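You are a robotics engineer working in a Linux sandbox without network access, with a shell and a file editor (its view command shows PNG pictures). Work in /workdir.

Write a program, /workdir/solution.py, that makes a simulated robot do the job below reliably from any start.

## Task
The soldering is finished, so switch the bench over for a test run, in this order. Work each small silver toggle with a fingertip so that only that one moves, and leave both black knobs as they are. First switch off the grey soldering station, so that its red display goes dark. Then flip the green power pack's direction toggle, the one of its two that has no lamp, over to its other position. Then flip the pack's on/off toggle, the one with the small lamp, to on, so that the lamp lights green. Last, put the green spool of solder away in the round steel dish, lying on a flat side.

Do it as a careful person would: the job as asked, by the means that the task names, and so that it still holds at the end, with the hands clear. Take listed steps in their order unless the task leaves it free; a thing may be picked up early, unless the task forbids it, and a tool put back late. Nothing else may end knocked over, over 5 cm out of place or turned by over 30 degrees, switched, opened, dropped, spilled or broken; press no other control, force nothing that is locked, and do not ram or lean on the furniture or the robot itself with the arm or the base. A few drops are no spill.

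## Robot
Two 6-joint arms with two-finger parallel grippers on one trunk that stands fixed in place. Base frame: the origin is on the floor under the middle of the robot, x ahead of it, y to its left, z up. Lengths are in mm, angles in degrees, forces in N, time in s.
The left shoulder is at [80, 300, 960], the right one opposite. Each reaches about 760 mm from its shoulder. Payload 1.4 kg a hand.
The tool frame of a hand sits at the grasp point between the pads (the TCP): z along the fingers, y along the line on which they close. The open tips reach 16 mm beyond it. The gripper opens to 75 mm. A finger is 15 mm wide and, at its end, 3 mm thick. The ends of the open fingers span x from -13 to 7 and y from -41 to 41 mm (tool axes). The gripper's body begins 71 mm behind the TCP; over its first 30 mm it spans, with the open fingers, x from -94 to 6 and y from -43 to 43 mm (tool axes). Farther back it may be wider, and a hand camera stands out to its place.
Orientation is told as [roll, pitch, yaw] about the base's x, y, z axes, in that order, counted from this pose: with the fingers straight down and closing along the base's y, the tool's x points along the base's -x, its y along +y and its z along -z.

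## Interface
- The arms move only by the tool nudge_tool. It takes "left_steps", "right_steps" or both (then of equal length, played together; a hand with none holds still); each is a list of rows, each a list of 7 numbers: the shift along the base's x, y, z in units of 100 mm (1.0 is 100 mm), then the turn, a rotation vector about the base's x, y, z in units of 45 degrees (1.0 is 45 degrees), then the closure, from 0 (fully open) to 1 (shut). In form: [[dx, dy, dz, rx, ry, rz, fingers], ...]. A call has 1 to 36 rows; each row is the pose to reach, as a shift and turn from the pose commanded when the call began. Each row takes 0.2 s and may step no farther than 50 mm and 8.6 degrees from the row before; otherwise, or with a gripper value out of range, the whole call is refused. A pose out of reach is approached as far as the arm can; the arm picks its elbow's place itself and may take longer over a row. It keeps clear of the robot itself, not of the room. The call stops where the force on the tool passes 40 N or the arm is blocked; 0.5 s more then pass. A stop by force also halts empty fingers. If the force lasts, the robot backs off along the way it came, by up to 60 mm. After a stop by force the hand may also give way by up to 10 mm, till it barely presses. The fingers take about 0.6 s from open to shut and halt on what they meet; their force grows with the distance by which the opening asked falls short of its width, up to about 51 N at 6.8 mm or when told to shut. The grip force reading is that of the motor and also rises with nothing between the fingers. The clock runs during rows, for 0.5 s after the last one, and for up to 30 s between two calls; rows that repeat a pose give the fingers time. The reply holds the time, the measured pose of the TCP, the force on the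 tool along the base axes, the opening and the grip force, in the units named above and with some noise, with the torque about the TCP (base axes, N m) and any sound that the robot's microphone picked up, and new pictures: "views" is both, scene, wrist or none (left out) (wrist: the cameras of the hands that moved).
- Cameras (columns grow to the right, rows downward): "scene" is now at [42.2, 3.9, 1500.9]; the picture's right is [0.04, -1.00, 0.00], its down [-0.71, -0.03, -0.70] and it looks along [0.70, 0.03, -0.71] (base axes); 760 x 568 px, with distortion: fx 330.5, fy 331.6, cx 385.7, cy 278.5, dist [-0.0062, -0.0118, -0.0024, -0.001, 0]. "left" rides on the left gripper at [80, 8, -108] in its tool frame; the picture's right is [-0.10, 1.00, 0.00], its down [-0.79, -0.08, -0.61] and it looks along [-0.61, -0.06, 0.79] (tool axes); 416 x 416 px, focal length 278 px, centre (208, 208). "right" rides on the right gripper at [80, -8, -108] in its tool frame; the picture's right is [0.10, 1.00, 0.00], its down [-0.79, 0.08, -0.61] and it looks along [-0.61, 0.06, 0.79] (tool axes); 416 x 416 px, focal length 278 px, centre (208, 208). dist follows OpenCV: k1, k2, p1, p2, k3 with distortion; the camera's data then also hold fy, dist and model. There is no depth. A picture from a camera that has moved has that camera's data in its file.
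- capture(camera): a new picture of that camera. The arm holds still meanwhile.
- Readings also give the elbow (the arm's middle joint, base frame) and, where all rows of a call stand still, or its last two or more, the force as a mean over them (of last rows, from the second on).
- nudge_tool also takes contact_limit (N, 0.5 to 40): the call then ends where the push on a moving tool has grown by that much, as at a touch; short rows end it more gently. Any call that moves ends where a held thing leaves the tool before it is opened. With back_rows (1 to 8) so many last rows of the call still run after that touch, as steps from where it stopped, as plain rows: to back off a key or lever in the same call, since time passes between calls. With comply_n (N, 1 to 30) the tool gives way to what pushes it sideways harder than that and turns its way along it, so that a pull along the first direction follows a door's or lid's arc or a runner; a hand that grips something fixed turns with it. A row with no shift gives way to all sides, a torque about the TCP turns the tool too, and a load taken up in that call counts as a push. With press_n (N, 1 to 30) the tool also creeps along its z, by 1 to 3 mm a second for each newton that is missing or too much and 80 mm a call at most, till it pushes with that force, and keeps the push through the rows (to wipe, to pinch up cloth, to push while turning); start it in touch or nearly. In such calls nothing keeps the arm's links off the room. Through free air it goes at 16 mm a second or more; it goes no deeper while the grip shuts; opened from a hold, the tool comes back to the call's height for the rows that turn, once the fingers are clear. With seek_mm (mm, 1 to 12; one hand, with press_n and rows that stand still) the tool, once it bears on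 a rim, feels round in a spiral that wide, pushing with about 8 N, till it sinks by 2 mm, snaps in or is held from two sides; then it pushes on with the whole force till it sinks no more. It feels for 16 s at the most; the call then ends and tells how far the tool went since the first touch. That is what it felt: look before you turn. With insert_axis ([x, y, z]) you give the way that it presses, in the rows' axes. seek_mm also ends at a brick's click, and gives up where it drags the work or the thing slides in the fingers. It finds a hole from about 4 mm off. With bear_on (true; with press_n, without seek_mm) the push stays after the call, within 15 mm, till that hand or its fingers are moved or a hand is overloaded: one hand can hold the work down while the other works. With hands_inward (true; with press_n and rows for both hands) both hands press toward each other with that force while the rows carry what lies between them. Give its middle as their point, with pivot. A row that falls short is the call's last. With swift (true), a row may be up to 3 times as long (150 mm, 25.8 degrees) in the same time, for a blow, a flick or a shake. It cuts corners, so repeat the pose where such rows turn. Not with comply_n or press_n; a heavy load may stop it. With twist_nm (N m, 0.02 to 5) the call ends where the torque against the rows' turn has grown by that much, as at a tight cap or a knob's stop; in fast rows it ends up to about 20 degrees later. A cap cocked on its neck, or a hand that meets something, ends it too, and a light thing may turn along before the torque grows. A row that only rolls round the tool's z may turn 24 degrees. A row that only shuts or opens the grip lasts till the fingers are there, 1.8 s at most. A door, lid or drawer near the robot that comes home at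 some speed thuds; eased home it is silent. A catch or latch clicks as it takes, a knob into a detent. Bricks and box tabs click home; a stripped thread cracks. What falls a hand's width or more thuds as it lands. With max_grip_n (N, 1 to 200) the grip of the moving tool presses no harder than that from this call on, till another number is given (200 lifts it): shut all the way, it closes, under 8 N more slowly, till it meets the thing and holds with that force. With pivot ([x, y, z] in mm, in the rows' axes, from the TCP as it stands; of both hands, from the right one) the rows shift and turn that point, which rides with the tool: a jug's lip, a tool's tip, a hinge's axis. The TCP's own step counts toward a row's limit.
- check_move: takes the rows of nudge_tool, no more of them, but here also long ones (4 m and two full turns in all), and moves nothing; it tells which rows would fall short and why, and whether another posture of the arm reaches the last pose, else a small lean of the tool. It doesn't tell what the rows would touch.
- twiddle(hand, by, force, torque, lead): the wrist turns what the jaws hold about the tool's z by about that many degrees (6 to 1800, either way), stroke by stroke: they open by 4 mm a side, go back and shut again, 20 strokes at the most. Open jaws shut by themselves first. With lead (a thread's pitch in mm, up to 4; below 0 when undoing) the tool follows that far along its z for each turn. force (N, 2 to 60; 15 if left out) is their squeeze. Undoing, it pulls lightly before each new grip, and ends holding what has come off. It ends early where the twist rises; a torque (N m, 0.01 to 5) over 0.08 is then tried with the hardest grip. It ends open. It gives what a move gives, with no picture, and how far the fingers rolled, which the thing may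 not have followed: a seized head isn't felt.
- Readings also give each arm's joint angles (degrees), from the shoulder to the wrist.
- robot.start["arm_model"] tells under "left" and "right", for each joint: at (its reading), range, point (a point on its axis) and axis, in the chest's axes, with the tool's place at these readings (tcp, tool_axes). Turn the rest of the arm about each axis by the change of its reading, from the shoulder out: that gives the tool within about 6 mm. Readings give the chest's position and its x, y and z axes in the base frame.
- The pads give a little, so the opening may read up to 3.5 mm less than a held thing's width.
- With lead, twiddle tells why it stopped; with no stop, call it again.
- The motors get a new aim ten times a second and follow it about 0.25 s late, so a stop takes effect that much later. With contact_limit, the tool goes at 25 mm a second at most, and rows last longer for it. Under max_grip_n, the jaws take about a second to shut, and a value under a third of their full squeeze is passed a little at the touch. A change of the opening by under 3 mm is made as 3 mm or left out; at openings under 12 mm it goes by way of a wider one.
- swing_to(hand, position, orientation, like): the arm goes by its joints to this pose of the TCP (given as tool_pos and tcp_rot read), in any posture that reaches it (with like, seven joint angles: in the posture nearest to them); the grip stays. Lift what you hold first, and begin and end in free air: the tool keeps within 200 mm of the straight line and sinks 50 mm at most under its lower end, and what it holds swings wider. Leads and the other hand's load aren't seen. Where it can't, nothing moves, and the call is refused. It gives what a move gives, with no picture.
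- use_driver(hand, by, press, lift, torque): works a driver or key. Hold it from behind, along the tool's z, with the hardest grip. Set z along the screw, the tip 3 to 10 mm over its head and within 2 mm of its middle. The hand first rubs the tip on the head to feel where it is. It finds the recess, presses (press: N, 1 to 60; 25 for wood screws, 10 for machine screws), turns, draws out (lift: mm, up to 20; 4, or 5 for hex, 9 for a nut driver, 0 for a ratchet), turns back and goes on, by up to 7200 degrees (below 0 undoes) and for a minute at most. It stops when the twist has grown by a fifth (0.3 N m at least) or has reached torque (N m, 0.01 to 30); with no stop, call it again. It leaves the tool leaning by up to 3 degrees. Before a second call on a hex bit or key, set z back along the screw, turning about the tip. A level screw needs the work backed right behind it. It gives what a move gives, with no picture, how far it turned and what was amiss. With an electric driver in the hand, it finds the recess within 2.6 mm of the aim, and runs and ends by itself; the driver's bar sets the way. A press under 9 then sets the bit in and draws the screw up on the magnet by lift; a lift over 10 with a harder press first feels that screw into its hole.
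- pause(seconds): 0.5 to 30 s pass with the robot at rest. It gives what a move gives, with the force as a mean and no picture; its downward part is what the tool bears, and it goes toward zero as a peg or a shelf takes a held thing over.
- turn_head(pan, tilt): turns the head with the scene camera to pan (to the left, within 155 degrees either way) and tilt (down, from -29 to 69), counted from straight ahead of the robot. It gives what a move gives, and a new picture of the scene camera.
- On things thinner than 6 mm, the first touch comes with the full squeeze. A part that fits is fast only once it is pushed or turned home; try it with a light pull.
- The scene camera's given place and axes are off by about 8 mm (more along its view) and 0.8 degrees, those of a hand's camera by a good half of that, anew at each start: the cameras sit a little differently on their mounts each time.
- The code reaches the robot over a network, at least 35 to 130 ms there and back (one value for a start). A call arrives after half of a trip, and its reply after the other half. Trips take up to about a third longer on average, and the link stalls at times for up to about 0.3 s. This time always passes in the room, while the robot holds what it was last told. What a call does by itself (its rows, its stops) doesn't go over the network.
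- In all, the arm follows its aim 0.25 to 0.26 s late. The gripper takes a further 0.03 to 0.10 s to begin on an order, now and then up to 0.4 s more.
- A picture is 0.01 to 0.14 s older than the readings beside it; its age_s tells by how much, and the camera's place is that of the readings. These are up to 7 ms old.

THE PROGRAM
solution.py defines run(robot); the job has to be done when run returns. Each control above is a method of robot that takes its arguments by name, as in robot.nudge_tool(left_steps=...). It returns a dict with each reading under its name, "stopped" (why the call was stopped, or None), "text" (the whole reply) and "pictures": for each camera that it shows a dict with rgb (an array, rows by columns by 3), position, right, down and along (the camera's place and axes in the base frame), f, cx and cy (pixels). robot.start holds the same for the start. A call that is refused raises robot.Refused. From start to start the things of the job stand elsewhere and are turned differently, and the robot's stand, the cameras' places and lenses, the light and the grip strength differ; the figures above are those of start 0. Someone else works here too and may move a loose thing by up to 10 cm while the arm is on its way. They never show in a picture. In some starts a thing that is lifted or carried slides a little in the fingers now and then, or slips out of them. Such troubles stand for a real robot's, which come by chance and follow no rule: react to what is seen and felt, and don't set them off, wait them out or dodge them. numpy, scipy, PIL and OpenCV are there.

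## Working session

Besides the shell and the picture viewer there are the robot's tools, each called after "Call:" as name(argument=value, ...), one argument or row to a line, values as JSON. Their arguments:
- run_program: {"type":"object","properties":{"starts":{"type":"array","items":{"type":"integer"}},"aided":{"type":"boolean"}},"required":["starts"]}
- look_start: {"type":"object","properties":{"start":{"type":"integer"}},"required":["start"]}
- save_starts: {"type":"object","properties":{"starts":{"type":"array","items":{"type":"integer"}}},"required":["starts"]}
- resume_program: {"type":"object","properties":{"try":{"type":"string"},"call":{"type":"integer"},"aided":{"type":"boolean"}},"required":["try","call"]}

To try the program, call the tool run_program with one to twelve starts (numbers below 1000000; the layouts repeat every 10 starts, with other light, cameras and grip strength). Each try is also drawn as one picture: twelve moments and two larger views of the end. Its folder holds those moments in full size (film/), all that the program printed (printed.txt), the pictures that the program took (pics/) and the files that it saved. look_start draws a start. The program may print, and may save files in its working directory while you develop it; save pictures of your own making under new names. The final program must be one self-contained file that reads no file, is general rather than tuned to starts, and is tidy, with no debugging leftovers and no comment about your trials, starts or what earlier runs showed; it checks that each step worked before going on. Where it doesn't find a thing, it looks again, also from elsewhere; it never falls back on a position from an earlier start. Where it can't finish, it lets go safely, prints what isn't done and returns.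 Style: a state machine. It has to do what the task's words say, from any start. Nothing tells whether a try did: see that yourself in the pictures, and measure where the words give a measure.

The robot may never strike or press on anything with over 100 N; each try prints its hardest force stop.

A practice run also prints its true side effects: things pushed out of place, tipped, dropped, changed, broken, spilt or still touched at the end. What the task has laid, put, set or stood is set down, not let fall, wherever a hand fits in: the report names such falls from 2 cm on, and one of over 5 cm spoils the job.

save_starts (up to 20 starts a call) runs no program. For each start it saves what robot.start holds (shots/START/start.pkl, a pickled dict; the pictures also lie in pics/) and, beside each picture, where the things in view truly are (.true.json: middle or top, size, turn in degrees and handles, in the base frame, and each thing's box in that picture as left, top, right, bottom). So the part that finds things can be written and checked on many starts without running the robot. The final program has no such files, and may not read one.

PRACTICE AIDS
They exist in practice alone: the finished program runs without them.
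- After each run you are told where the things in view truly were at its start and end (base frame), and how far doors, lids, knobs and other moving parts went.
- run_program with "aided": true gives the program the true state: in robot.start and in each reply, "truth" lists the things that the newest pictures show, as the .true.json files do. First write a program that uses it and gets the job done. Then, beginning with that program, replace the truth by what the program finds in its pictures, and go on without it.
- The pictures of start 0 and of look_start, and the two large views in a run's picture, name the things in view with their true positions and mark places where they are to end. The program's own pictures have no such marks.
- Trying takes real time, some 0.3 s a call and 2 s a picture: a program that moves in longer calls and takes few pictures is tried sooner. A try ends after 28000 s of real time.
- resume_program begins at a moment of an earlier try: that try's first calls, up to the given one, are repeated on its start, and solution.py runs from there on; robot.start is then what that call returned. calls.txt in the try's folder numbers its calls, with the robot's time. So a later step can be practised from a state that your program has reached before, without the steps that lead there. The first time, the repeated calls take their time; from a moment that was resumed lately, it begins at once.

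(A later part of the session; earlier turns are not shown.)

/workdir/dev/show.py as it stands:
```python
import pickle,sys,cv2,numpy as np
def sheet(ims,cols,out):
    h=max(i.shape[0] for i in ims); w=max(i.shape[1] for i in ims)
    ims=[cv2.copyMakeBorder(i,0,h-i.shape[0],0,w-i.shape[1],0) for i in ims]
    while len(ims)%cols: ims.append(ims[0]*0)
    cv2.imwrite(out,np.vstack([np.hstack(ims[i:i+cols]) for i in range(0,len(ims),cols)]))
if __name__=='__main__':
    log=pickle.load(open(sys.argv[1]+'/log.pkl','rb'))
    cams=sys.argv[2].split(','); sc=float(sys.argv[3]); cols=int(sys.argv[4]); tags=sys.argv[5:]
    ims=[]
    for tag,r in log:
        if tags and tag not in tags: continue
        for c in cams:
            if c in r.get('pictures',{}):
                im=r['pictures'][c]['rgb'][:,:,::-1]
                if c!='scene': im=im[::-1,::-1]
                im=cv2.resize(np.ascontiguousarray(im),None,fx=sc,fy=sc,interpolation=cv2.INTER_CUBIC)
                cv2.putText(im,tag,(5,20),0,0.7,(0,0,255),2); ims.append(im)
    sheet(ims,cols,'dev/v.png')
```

```bash
cd /workdir && cat src/f_spool.py src/g_job.py
```

```text
# ---------------------------------------------------------------- the spool and the dish

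SPOOL_RADIUS, SPOOL_HEIGHT = 26.0, 26.0
DISH_RADIUS, DISH_HEIGHT, DISH_FLOOR = 74.0, 42.0, 14.0
RING = 64
FLANGE = np.vstack([ring(SPOOL_RADIUS, z, RING) for z in (0, -2)])
DISH_RIM = ring(DISH_RADIUS, 0, RING)


def greenness(view):
    red, green, blue = cv2.split(blur(view.rgb, 0.7) + 25)
    return np.log(green / np.maximum(red, 0.9 * blue))


def steeliness(view):
    red, green, blue = cv2.split(blur(view.rgb, 0.7) + 10)
    return np.clip(np.log(2 * blue / (red + green)), -0.45, 0.1)


def fit_outline(view, signal, model, guess, loose):
    """Fit a round thing's outline to where `signal` drops: the share of it found, and its pose.

    `loose` tells how far (mm, degrees) each part of the pose may well be from the guess.
    """
    x = np.zeros(6)
    for share in (0.35, 0.2, 0.1, 0.05):
        outline = view.pixels(guess.nudged(x).out(model))
        rim = outline[:RING]
        normals = (np.roll(rim, 1, 0) - np.roll(rim, -1, 0))[:, ::-1] * (1, -1)
        normals *= np.sign(np.sum(normals * (rim - rim.mean(0)))) / (np.linalg.norm(normals, axis=1)[:, None] + 1e-6)
        ends = outline[(outline @ normals.T).argmax(0)]
        span = np.clip(share * np.ptp(rim, axis=0).max() / 2, 3, 40)
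        steps = np.arange(-span - 2, span + 2, 0.5)
        profile, seen = view.read(signal, ends[:, None] + steps[:, None] * normals[:, None])
        drops = (profile[:, :-6] - profile[:, 6:]) * (seen[:, :-6] & seen[:, 6:])
        found = seen[:, len(steps) // 2] & (drops.max(1) > 0.07)
        if found.sum() < RING / 3:
            return 0.0, guess
        extent = (ends * normals).sum(1) + steps[3:-3][(drops * (1 - 0.4 * (steps[3:-3] / span) ** 2)).argmax(1)]

        def misses(x):
            return ((view.pixels(guess.nudged(x).out(model)) @ normals.T).max(0) - extent)[found]

        x = least_squares(lambda x: np.r_[softened(misses(x) / (span / 4)), (1 + 20 * share) * x / loose], x).x
    return np.sum(np.abs(misses(x)) < span / 2) / RING, guess.nudged(x)


def green_patches(view, signal):
    """The middle pixel and the length of each solid green patch, the stoutest first."""
    mask = cv2.medianBlur(np.uint8((signal > 0.11) & ~view.hidden), 3)
    depth, patches = cv2.distanceTransform(mask, cv2.DIST_L2, 5), []
    while depth.max() > 2.5 and len(patches) < 12:
        stoutest = np.unravel_index(depth.argmax(), depth.shape)
        margin = 0.5 * depth[stoutest]
        _, parts = cv2.connectedComponents(np.uint8(depth > margin))
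        core = parts == parts[stoutest]
        middle, size, _ = cv2.minAreaRect(np.float32(np.argwhere(core)[:, ::-1]))
        patches.append((np.array(middle), max(size) + 2.5 * margin))
        depth[cv2.distanceTransform(np.uint8(~core), cv2.DIST_L2, 5) < 2 * margin] = 0
    return patches


def green_spots(view, bench):
    """Places on the bench with a green patch of about the spool's size, the likeliest first."""
    spots = []
    for middle, width in green_patches(view, greenness(view)):
        place = view.on_level(middle, bench + SPOOL_HEIGHT)
        size = width * view.pose.into(place)[2] / view.focal[0] / (2 * SPOOL_RADIUS)
        if 0.6 < size < 1.6:
            spots.append((abs(np.log(size)), place))
    return [place for _, place in sorted(spots, key=lambda spot: spot[0])]


def track_spool(view, guess):
    """The spool's pose where it is close to a known one, else None. Its origin is the middle of a face."""
    view = copy(view)
    view.hidden = np.zeros_like(view.hidden)        # this close, the spool is in front of the fingers
    score, face = fit_outline(view, greenness(view), FLANGE, guess, np.array([30, 30, 30, 20, 20, 20]))
    return face if score > 0.5 else None


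def green_share(view, signal, face):
    """How much of the visible flange is green, and how much of the other where that should peep out."""
    near, far = face.out(FLANGE[:RING] * 0.6), face.out(ring(SPOOL_RADIUS - 1.5, 1.5 - SPOOL_HEIGHT, RING))
    peeping = np.argsort(np.linalg.norm(view.pixels(far) - view.pixels(face.p), axis=1))[-RING // 3:]
    return [np.mean(view.sample(signal, points[None])[0] > 0.06) for points in (near, far[peeping])]


def find_spool(view, near, within):
    """The pose of the spool's visible face, lying flat or standing on its rims; or None."""
    signal, best = greenness(view), (0.0, None)
    for middle, width in green_patches(view, signal):
        ray = view.ray(middle)
        facing = np.degrees(np.arctan2(-ray[1], -ray[0]))
        upright = [turn(UP * (facing + yaw)) @ turn((0, 90, 0)) for yaw in range(-75, 76, 30)]
        for axes, scale in product([np.eye(3), *upright], (1.0, 1.2, 0.83)):
            place = view.pose.p + ray * view.focal[0] * 2 * SPOOL_RADIUS / width * scale
            if np.linalg.norm((place - near)[:2]) > within or abs(place[2] - near[2]) > 70 or best[0] > 1.2:
                continue
            score, face = fit_outline(view, signal, FLANGE, Pose(place, axes), np.array([150, 150, 150, 5, 5, 40]))
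            front, back = green_share(view, signal, face)
            if score > 0.6 and front > 0.7 and (is_flat(face) or back > 0.5) and abs(face.p[2] - near[2]) < 55:
                best = max(best, (score + back / 2, face), key=lambda fit: fit[0])
    return best[1]


def is_flat(face):
    return face.R[2, 2] > np.cos(np.radians(13))


def dish_spots(view, signal, near, within):
    """The likeliest places, level with `near`, for the middle of a disc of plain steel amid yellow wood."""
    cell = 3
    rim = int((DISH_RADIUS + 12) / cell)
    radius = cell * np.hypot(*np.mgrid[-rim:rim + 1, -rim:rim + 1])
    bands = [np.float32((radius >= DISH_RADIUS + low) & (radius < DISH_RADIUS + high))
             for low, high in ((1, 11), (-11, -1), (-DISH_RADIUS, -11))]
    steps = rim + int(within / cell)
    y, x = np.mgrid[-steps:steps + 1, -steps:steps + 1] * cell
    grid = near + np.dstack([x, y, 0 * x])
    found, seen = view.sample(signal, grid)
    shares = [cv2.matchTemplate(np.float32(seen), band / band.sum(), cv2.TM_CCORR) for band in bands]
    wood, wall, floor = (cv2.matchTemplate(found * seen, band / band.sum(), cv2.TM_CCORR) / (share + 0.02)
                         for band, share in zip(bands, shares))
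    scores = ((wall + floor) / 2 - wood) * np.minimum(2 * np.minimum(*shares[:2]), 1)
    for _ in range(3):
        _, score, _, (i, j) = cv2.minMaxLoc(scores)
        if score > 0.06:
            yield grid[j + rim, i + rim]
        cv2.circle(scores, (i, j), rim, 0, -1)


def find_dish(view, near, within, least=0.33):
    """The pose of the dish's rim where at least this share of it shows, or None. `near` tells how the bench lies."""
    signal, loose = steeliness(view), np.array([150, 150, 100, 1, 1, 1])
    fits = [fit_outline(view, signal, DISH_RIM, Pose(guess, near.R), loose)
            for up in (0, -12, 12) for guess in dish_spots(view, signal, near.p + UP * up, within)]
    return max([(least, None), *fits], key=lambda fit: fit[0])[1]


def choose_pose(linkage, options, width, gap):
    """Of these (penalty, tool pose) options, the one in easy reach that best keeps clear; or None."""
    cloud = np.vstack([finger_points(width, np.arange(10, 71, 10)), body_points(width)])
    best = (10.0, None)
    for penalty, tool in options:
        reach, room = linkage.spare(tool)
        cost = penalty + risk(reach, 7) + risk(room, 5)
        if cost < best[0]:
            best = min(best, (cost + risk(gap(tool.out(cloud)), 10), tool), key=lambda option: option[0])
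    return best[1]


# ---------------------------------------------------------------- the job

EASY_REACH = 14.0                       # reach to spare where the hand only looks
GRIP = np.array([-5.0, 0.0, 0.0])       # where the middle of the spool's upper face is held, tool frame
CARRY = DISH_HEIGHT + 20                # the spool travels this high over the bench


@dataclass
class Switch:
    """One toggle to flip, toward +y (side 1) or -y (side -1) of its panel; side 0 is not yet known."""
    task: str
    panel: Panel
    toggle: str
    side: int
    light_shows_done: callable = None
    done: bool = False

    def check(self, view, pose):
        if self.light_shows_done:
            self.done = self.light_shows_done(view, pose)
        else:
            lean = lean_of(view, self.panel, pose, self.toggle)
            self.side = self.side or -lean
            self.done = lean == self.side


class Job:
    """A state machine: each state is a method that returns the next state, or None at the end."""
    HEAD_AIMS = ((0, 42), (-20, 48), (20, 48), (0, 30), (-40, 42))
    VIEW_SHIFTS = (0, -12, 12)
    MOST_SETBACKS = 7

    def __init__(self, robot):
        self.robot = robot
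        self.left, self.right = Arm(robot, "left"), Arm(robot, "right")
        self.switches = [
            Switch("switch off the soldering station", STATION, "power", -1,
                   lambda view, pose: not display_is_lit(view, pose)),
            Switch("flip the direction toggle", PACK, "direction", 0),
            Switch("switch on the power pack", PACK, "power", 1, lamp_is_lit)]
        self.placed = {}            # each panel with its level pose
        self.close = {}             # the same, as the left hand's camera sees them from where it is
        self.stroke = None
        self.drift = 0.0            # how far outward the fingertip strayed when it was last lowered
        self.spool = None           # the pose of the spool's visible face, where it lay last
        self.held = None            # the same in the tool frame, while the hand has it
        self.dish = None            # the pose of the dish's rim
        self.stowed = False
        self.setbacks = 0           # since the last finished step
        self.tries = 0              # strokes or draws since the last finished step or setback

    def run(self):
        state = self.survey_panels
        while state:
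            try:
                state = state()
            except (Trouble, self.robot.Refused) as trouble:
                print(f"Setback in {state.__name__}: {trouble}")
                self.setbacks, self.tries = self.setbacks + 1, 0
                state = (self.recover if self.setbacks <= self.MOST_SETBACKS
                         else self.give_up if self.setbacks <= self.MOST_SETBACKS + 2 else None)
        for switch in self.switches:
            if not switch.done:
                print(f"Not done: {switch.task}")
        if not self.stowed:
            print("Not done: put the spool in the dish")

    @property
    def switch(self):
        """The first switch that is still to be flipped."""
        return next((switch for switch in self.switches if not switch.done), None)

    @property
    def view_shift(self):
        """After a setback, things are looked at from another side."""
        return self.VIEW_SHIFTS[self.setbacks % len(self.VIEW_SHIFTS)]

    def scenes(self):
        balance = white_balance(self.robot.start["pictures"]["scene"])
        for number in range(len(self.HEAD_AIMS)):
            pan, tilt = self.HEAD_AIMS[(number + self.setbacks) % len(self.HEAD_AIMS)]
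            yield View(self.robot.turn_head(pan=pan, tilt=tilt)["pictures"]["scene"], balance)

    def count_try(self, failure):
        self.tries += 1
        if self.tries > 3:
            raise Trouble(failure)

    # -------- the toggles

    def survey_panels(self):
        """Find both panels from the head: the pack first, which tells how high the bench is."""
        home = self.left.home.p
        ahead = np.array([home[0] + 250, 0, home[2] + 65])
        for view in self.scenes():
            pack = spot_panel(view, PACK, ahead, ahead[2] - np.array([0, 50, 100]))
            station = pack and spot_panel(view, STATION, ahead, [pack.p[2] - PACK.size[2] + STATION.size[2]])
            if station:
                self.placed = {PACK.name: (PACK, pack), STATION.name: (STATION, station)}
                return self.inspect_panel
        raise Trouble("the power pack and the soldering station are not both in sight")

    def look_at_panel(self, tilt=2.0):
        """A picture from the left hand, and the exact pose in it of the present switch's panel."""
        view, panel = self.left.look(), self.switch.panel
        guess = self.close[panel.name][1]
        pose = find_panel(view, panel, guess, tilt)
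        if pose is None:
            raise Trouble(f"the hand's camera does not find the {panel.name}")
        fix = pose @ guess.inverse()
        self.close = {name: (other, fix @ place) for name, (other, place) in self.close.items()}
        return view, pose

    def inspect_panel(self):
        """Look at the present panel from close by, and see which of its switches are right."""
        arm, before = self.left, self.switch
        panel = before.panel
        if not arm.calibrated:
            calibrate(arm)
        offset, dip, roll = panel.vantage
        middle = self.placed[panel.name][1].p
        bearing = arm.linkage.bearing(middle)
        place = middle + turn(UP * bearing) @ np.add(offset, (0, self.view_shift, 0))
        arm.closure = 0.0
        arm.move(tool_at(place, hand_axes(bearing, dip, roll)), spare=EASY_REACH)
        self.close, self.stroke = dict(self.placed), None
        view, pose = self.look_at_panel(tilt=6.0)
        self.placed = {name: (other, place.shifted(pose.p - middle)) for name, (other, place) in self.placed.items()}
        for switch in self.switches:
            if switch.panel is panel:
                switch.check(view, pose)
        if before.done:
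            self.setbacks = self.tries = 0
        if self.switch is None:
            return self.survey_spool
        if self.switch.panel is not panel:
            return self.inspect_panel
        self.count_try("the toggle does not go over")
        return self.hover_over_toggle

    def replan_stroke(self):
        switch = self.switch
        self.stroke = plan_stroke(self.left.linkage, self.close, switch.panel, switch.toggle, switch.side, self.stroke)
        return self.stroke

    def hover_over_toggle(self):
        """Bring the fingertip over the start of its track, such that the shoulder alone can lower it there."""
        arm, stroke = self.left, self.replan_stroke()
        arm.closure = 1 - stroke.width / OPEN_WIDTH
        arm.move(stroke.tool_for(stroke.START, 45, -self.drift))
        arm.settle(arm.tool.out(TIP)[2] + 35 - stroke.progress(arm.tool)[2], within=8)
        for _ in range(7):
            self.look_at_panel()
            stroke = self.replan_stroke()
            beyond, along, above = stroke.progress(arm.tool)
            if abs(beyond + self.drift) < 1.8 and abs(along - stroke.START) < 4 and above < 40:
                return self.lower_finger
            arm.move(stroke.tool_for(stroke.START, 28, -self.drift), step=10)
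        raise Trouble("the fingertip does not come to its place over the toggle")

    def lower_finger(self):
        arm, switch, stroke = self.left, self.switch, self.stroke
        hovered = stroke.progress(arm.tool)[0]
        for _ in range(3):
            arm.settle(arm.tool.out(TIP)[2] - stroke.progress(arm.tool)[2])
            _, pose = self.look_at_panel()
            stroke = Stroke(arm.linkage, switch.panel, pose, switch.toggle, switch.side, stroke.width, stroke.posture)
            beyond, _, above = stroke.progress(arm.tool)
            if stroke.will_catch(arm.tool) or abs(above) < 2:
                break
        self.stroke, self.drift = stroke, np.clip(beyond - hovered, -4, 4)
        if stroke.will_catch(arm.tool):
            return self.flip_toggle
        arm.rise(40)
        self.count_try("the fingertip does not come down beside the lever")
        return self.hover_over_toggle

    def flip_toggle(self):
        """Push ever harder until the toggle clicks, ease off, and lift the finger out."""
        arm, stroke = self.left, self.stroke
        aimed = stroke.progress(arm.tool)[1]
        for aim in range(13, 34, 5):
            reply = arm.push(left=stroke.way * (aim - aimed))
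            aimed, along = aim, stroke.progress(arm.tool)[1]
            if "click" in reply["text"] or reply["stopped"] or along > stroke.END:
                break
        if not reply["stopped"]:
            arm.push(left=stroke.way * (along - aimed - 6 * (along < 10)))
        arm.rise(50)
        return self.inspect_panel

    # -------- the spool

    def survey_spool(self):
        """Find the dish and the spool from the head, with the arms out of the way."""
        self.clear_view()
        beside = self.placed[PACK.name][1].p - UP * (PACK.size[2] - DISH_HEIGHT)
        for view in self.scenes():
            self.dish = find_dish(view, level(beside), 500, least=0.65)
            if self.dish is None:
                continue
            spots = [place for place in green_spots(view, self.dish.p[2] - DISH_HEIGHT)
                     if gap_to_panels(place[None], self.placed.values()) > 30
                     and np.linalg.norm(place - self.right.linkage.points[1]) < 850]
            if spots:
                self.spool = level(spots[self.setbacks // 2 % len(spots)])
                return self.approach_spool
        raise Trouble("the spool and the dish are not both in sight")

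    def look_at_spool(self):
        """Find the spool in the hand's camera, and the dish too where it stands near."""
        view = self.right.look()
        spool = find_spool(view, self.spool.p, 180)
        if spool is None:
            raise Trouble("the hand's camera does not find the spool")
        self.spool = spool
        if np.linalg.norm(spool.p - self.dish.p) < 200:
            self.dish = find_dish(view, Pose(self.dish.p, spool.R if is_flat(spool) else np.eye(3)), 60) or self.dish
        return view

    def spool_is_in_dish(self):
        return np.linalg.norm(self.dish.into(self.spool.p)[:2]) < DISH_RADIUS - SPOOL_RADIUS

    def gap_to_things(self, points, floor):
        """The least distance to the panels, the dish, and the plane through `floor`."""
        x, y, z = self.dish.into(points).T
        to_wall = np.abs(np.hypot(x, y) - DISH_RADIUS + 3 - np.clip(z, -25, 0) * 0.4) - 3
        to_dish = np.hypot(np.maximum(to_wall, 0), np.maximum(z, 0)).min()
        return min(to_dish, floor.into(points)[:, 2].min(), gap_to_panels(points, self.placed.values()))

    def plan_over_spool(self, options, width):
        floor = self.spool @ level(-UP * SPOOL_HEIGHT)
        return choose_pose(self.right.linkage, options, width, lambda points: self.gap_to_things(points, floor))

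    def plan_grasp(self):
        """Level jaws that reach well down both sides of the spool; None where there is no such pose."""
        bearing = self.right.linkage.bearing(self.spool.p)
        return self.plan_over_spool((
            ((aside / 40) ** 2 + ((66 - dip) / 15) ** 2,
             tool_at(self.spool.p, self.spool.R @ hand_axes(bearing + aside, dip, 0), GRIP))
            for aside, dip in product(range(-60, 61, 10), range(66, 45, -2))), OPEN_WIDTH)

    def plan_press(self):
        """Shut fingertips on top of the spool, with the camera turned aside from the bench."""
        bearing = self.right.linkage.bearing(self.spool.p)
        return self.plan_over_spool((
            ((8 - past) / 8 + (45 - dip) / 25,
             tool_at(self.spool.p + turn(UP * bearing)[:, 0] * past, self.spool.R @ hand_axes(bearing, dip, 80)))
            for past, dip in product((8, 2, -4, -10), range(44, 10, -2))), 0.0)

    def approach_spool(self):
        arm = self.right
        if not arm.calibrated:
            calibrate(arm)
        bearing = arm.linkage.bearing(self.spool.p) + 2 * self.view_shift
        arm.closure = 0.0
        arm.move(tool_at(self.spool.p + turn(UP * bearing) @ (-75, 0, 75), hand_axes(bearing, 64, 0)), spare=EASY_REACH)
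        self.look_at_spool()
        if not is_flat(self.spool):
            raise Trouble("the spool is not flat")
        return self.inspect_dish if self.spool_is_in_dish() else self.hover_over_spool

    def hover(self, plan, point, above):
        """Bring the hand over a planned pose, such that the shoulder alone can lower it there.

        The plan is made anew after each look; the result is the pose to be reached, or None.
        """
        arm = self.right
        for number in range(6):
            goal = plan()
            if goal is None:
                return None
            landing = arm.linkage.swung(arm.tool, up=(goal.out(point) - arm.tool.out(point))[2], point=point)
            if (np.linalg.norm((goal.out(point) - landing.out(point))[:2]) < 4
                    and np.linalg.norm(turn_between(landing.R, goal.R)) < 6):
                return landing
            arm.move(arm.linkage.swung(goal, up=above + 15 * (number == 0)), step=20)
            self.look_at_spool()
        raise Trouble("the hand does not come to its place over the spool")

    def hover_over_spool(self):
        self.grasp = self.hover(self.plan_grasp, GRIP, 45)
        return self.grip_spool if self.grasp else self.draw_spool_nearer

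    def draw_spool_nearer(self):
        """Slide a spool that lies too far off for a good grip toward the robot, under a fingertip."""
        arm = self.right
        self.count_try("the spool does not come nearer")
        arm.closure = 1.0
        if self.hover(self.plan_press, TIP, 25) is None:
            raise Trouble("the spool is out of reach")
        arm.rise(self.spool.p[2] - arm.tool.out(TIP)[2])
        arm.push(up=-45)
        start = arm.tool
        outward, left, _ = turn(UP * arm.linkage.bearing(self.spool.p)).T
        stretch = np.clip(np.linalg.norm(self.spool.p - arm.linkage.points[1]) - 550, 40, 120)
        arm.send([arm.linkage.joints(tool_at(start.out(TIP) - outward * way, turn(left * way / 8) @ start.R)) - arm.joints
                  for way in np.linspace(0, stretch, 21)[1:]])
        self.spool = self.spool.shifted(arm.tool.p - start.p)
        arm.push(up=35)
        arm.rise(60)
        return self.approach_spool

    def grip_spool(self):
        arm = self.right
        arm.settle(self.grasp.out(TIP)[2], within=3)
        spool = track_spool(arm.look(), self.spool)
        if spool is None:
            raise Trouble("the spool is not between the fingers")
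        arm.settle(arm.tool.out(TIP)[2] + (spool.p - arm.tool.out(GRIP))[2], within=3)
        arm.grip(0)
        self.spool, self.held = spool, arm.tool.inverse() @ spool
        self.look_at_load()
        if np.abs(self.held.p - GRIP).max() > 9:
            self.release()
            raise Trouble("the fingers have the spool by its edge only")
        self.dish = Pose(np.r_[self.dish.p[:2], spool.p[2] - SPOOL_HEIGHT + DISH_HEIGHT], spool.R)
        arm.settle(arm.tool.out(TIP)[2] + CARRY, within=8)
        return self.carry_spool

    def check_hold(self):
        if not -6 < self.right.width - 2 * SPOOL_RADIUS < 3:
            self.held = None
            raise Trouble("the spool is not in the fingers")

    def look_at_load(self):
        """See how the spool sits in the fingers. The picture comes back with the spool marked as hidden."""
        arm = self.right
        view = arm.look()
        self.check_hold()
        face = track_spool(view, arm.tool @ self.held)
        if face:
            self.held = arm.tool.inverse() @ face
        covered = np.uint8(view.hidden)
        fill_hull(covered, view.pixels((arm.tool @ self.held).out(np.vstack([ring(SPOOL_RADIUS + 2, z) for z in (0, -SPOOL_HEIGHT)]))), 1)
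        view.hidden = covered > 0
        return view

    def plan_rest(self):
        """The pose in which the held spool lies flat in the middle of the dish."""
        floor = self.dish @ level(UP * (DISH_FLOOR - DISH_HEIGHT))
        bearing = self.right.linkage.bearing(floor.p)
        dip = np.degrees(np.arcsin(-self.held.R[2, 2]))
        goal = choose_pose(self.right.linkage, (
            ((aside / 40) ** 2 + (tilt / 4) ** 2,
             tool_at(floor.out(UP * SPOOL_HEIGHT), floor.R @ hand_axes(bearing + aside, dip + tilt, 0), self.held.p))
            for aside, tilt in product(range(-60, 61, 10), range(-12, 13, 2))),
            60.0, lambda points: self.gap_to_things(points, self.dish @ level(-UP * DISH_HEIGHT)))
        if goal is None:
            raise Trouble("the hand cannot reach into the dish")
        return goal

    def carry_spool(self):
        arm = self.right
        for number in range(5):
            goal = self.plan_rest()
            over = arm.linkage.swung(goal, up=CARRY - DISH_FLOOR)
            if number and np.linalg.norm((over.p - arm.tool.p)[:2]) < 9 and np.linalg.norm(turn_between(arm.tool.R, over.R)) < 8:
                self.rest = goal
                return self.set_down
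            arm.glide(over)
            dish = find_dish(self.look_at_load(), self.dish, 130)
            if dish is None:
                raise Trouble("the hand's camera does not find the dish")
            self.dish = dish
        raise Trouble("the hand does not come to its place over the dish")

    def lower_load(self, height):
        """Lower the held spool until it bears on something; return how far above `height` that is."""
        arm = self.right
        arm.rise(height + 4 - arm.tool.out(TIP)[2])
        arm.push(up=-6)
        for _ in range(8):
            before = arm.tool.p[2]
            arm.push(up=-10)
            if before - arm.tool.p[2] < 2.5:
                arm.push(up=12)
                return arm.tool.out(TIP)[2] - height
        raise Trouble("nothing bears the spool")

    def release(self):
        self.right.grip(2 * SPOOL_RADIUS + 14)
        self.held = None

    def set_down(self):
        above = self.lower_load(self.rest.out(TIP)[2])
        self.check_hold()
        if above > 15:
            raise Trouble("the spool does not come down to the floor of the dish")
        self.spool = self.right.tool @ self.held
        self.release()
        self.right.rise(70)
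        return self.inspect_dish

    def inspect_dish(self):
        self.right.grip(OPEN_WIDTH)
        self.look_at_spool()
        if not (is_flat(self.spool) and self.spool_is_in_dish()):
            raise Trouble("the spool does not lie flat in the dish")
        self.stowed = True
        return self.withdraw

    # -------- setbacks and the end

    def recover(self):
        """Put the spool back if the hand still has it, and begin the present step anew."""
        if self.held:
            arm = self.right
            arm.look()
            self.check_hold()
            arm.settle(self.grasp.out(TIP)[2] + CARRY, within=8)
            arm.glide(arm.linkage.swung(self.grasp, up=CARRY))
            self.lower_load(self.grasp.out(TIP)[2])
            self.release()
        if self.stowed:
            return self.withdraw
        if self.switch is None:
            return self.survey_spool
        self.clear_view()
        return self.survey_panels

    def give_up(self):
        """Set the spool down on the spot if the hand still has it."""
        if self.held:
            self.lower_load(self.grasp.out(TIP)[2])
            self.release()
        return self.withdraw

    def withdraw(self):
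        for arm in (self.left, self.right):
            lift_clear(arm)
            arm.closure = 0.0
            arm.move(Pose(arm.home.p + UP * 130, hand_axes(0, 75, 0)))

    def clear_view(self):
        """Withdraw both arms, and swing the right one out from between the head and the bench."""
        self.withdraw()
        arm = self.right
        arm.move(arm.linkage.swung(arm.tool, left=-200))


def run(robot):
    Job(robot).run()
```

```bash
cd /workdir && cat dev/logwrap.py dev/dbg.sh dev/pics.py; ls runs | tail -20
```

```text
import pickle as _pickle
np.set_printoptions(precision=1, suppress=True, linewidth=200)
LOG = []
_print, _lines, _run = print, [], run


class _Logged:
    def __init__(self, robot):
        self._robot, self.start, self.Refused = robot, robot.start, robot.Refused
        LOG.append(("start", {}, robot.start))

    def __getattr__(self, name):
        def call(**kw):
            reply = getattr(self._robot, name)(**kw)
            LOG.append((name, kw, reply))
            if reply.get("stopped"):
                print("! stopped", reply["stopped"][:90])
            return reply
        return call


def now():
    return [x[2] for x in LOG if 'time_s' in x[2]][-1]['time_s']


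def note(*a):
    LOG.append(("note", {}, {"note": a}))


def print(*a):
    line = " ".join(str(x) for x in a)
    _lines.append(line)
    if line.startswith(("Setback", "Not done", "!")):
        _print(line)


def _npic():
    return sum(len(r.get("pictures", {})) for n, _, r in LOG[1:]) - 1


def _show(p):
    return None if p is None else (p.p, turn_between(np.eye(3), p.R))


def _after(owner, name, tell):
    get, put = (owner.get, owner.__setitem__) if isinstance(owner, dict) else (lambda n: getattr(owner, n), lambda n, v: setattr(owner, n, v))
    inner = get(name)

    def outer(*a, **k):
        result = inner(*a, **k)
        tell(result, *a, **k)
        return result
    outer.__name__ = name
    put(name, outer)


def _state(name):
    inner = getattr(Job, name)

    def outer(self):
        global JOB
        JOB = self
        print("STATE", name, now())
        return inner(self)
    outer.__name__ = name
    setattr(Job, name, outer)


for _n in ("survey_panels inspect_panel hover_over_toggle lower_finger flip_toggle survey_spool approach_spool hover_over_spool "
           "draw_spool_nearer tip_spool_over grip_spool carry_spool set_down inspect_dish recover give_up withdraw").split():
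    if hasattr(Job, _n):
        _state(_n)
_G = globals()
_after(_G, "spot_panel", lambda r, v, p, *a: print("  scene", p.name, _show(r)))
_after(_G, "find_panel", lambda r, v, p, g, t: (r and note("pose", p.name, r.p, r.R), print("  pic", _npic(), "pose", _show(r), r and track_panel(v, p, r, 2)[0] if _G.get("DEEP") else "")))
_after(_G, "calibrate", lambda r, arm: (note("mount", arm.side, arm.mount.p, arm.mount.R), print("  mount", arm.mount.p)))
_after(_G, "plan_stroke", lambda r, lk, *a: print("  plan", r.width, r.posture, np.array(lk.spare(r.tool)), "progress", r.progress(JOB.left.tool)))
_after(Stroke, "will_catch", lambda r, s, t: print("  low", s.progress(t), r))
_after(_G, "lean_of", lambda r, *a: print("  lean", r))
_after(_G, "green_spots", lambda r, *a: print("  spots", r))
_after(_G, "find_spool", lambda r, *a: print("  pic", _npic(), "spool", _show(r)))
_after(_G, "track_spool", lambda r, *a: print("  pic", _npic(), "track", r and JOB.right.tool.into(r.p) - GRIP, JOB.right.width))
_after(_G, "find_dish", lambda r, *a: print("  pic", _npic(), "dish", _show(r)))
_after(_G, "choose_pose", lambda r, lk, *a: print("  choose", r and (r.p, np.array([np.degrees(np.arcsin(-r.R[2, 2])), *lk.spare(r)])), "at", JOB.right.tool.p))
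_after(Arm, "push", lambda r, arm, **k: print("  push", k, arm.tool.out(TIP) if arm.side == "right" else JOB.stroke.progress(arm.tool), r[arm.side + "_wrist_force"], "click" * ("click" in r["text"])))
_after(Arm, "grip", lambda r, arm, w, **k: print("  grip", w, arm.width))


def run(robot):
    try:
        _run(_Logged(robot))
    finally:
        open("debug.txt", "w").write("\n".join(_lines) + "\n")
        _pickle.dump(LOG, open("log.pkl", "wb"))
sed -E 's/([0-9]\.[0-9]{2})[0-9]+/\1/g; s/array//g; s/  +/ /g' /workdir/runs/$1/debug.txt
import pickle,sys,cv2,numpy as np
sys.path.insert(0,'dev')
from show import sheet
log=pickle.load(open(sys.argv[1]+'/log.pkl','rb'))
pics=[];t=0
for n,kw,r in log:
    t=r.get('time_s',t)
    if n!='start':
        for c,p in r.get('pictures',{}).items(): pics.append((t,c,p))
if len(sys.argv)==2:
    print([(i,t,c) for i,(t,c,p) in enumerate(pics)]); sys.exit()
sc=float(sys.argv[2]); cols=int(sys.argv[3]); ims=[]
idx=[]
for a in sys.argv[4:]:
    if ':' in a: idx+=list(range(len(pics)))[slice(*[int(x) if x else None for x in a.split(':')])]
    else: idx.append(int(a))
for i in idx:
    t,c,p=pics[i]
    im=np.asarray(p['rgb'])[:,:,::-1]
    if c!='scene': im=im[::-1,::-1]
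    else: im=cv2.resize(np.ascontiguousarray(im),(557,416))[:,70:486]
    im=cv2.resize(np.ascontiguousarray(im),None,fx=sc,fy=sc,interpolation=cv2.INTER_CUBIC)
    cv2.putText(im,'%d t%.0f %s'%(i,t,c),(5,20),0,0.6,(0,0,255),2); ims.append(im)
sheet(ims,cols,'dev/v.png')
011_start2
012_start0
012_start2
013_start0
013_start2
013_start3
013_start5
014_start2
014_start3
014_start6
015_start20
015_start21
015_start22
015_start23
015_start24
015_start25
016_start20
016_start21
016_start22
016_start23
```

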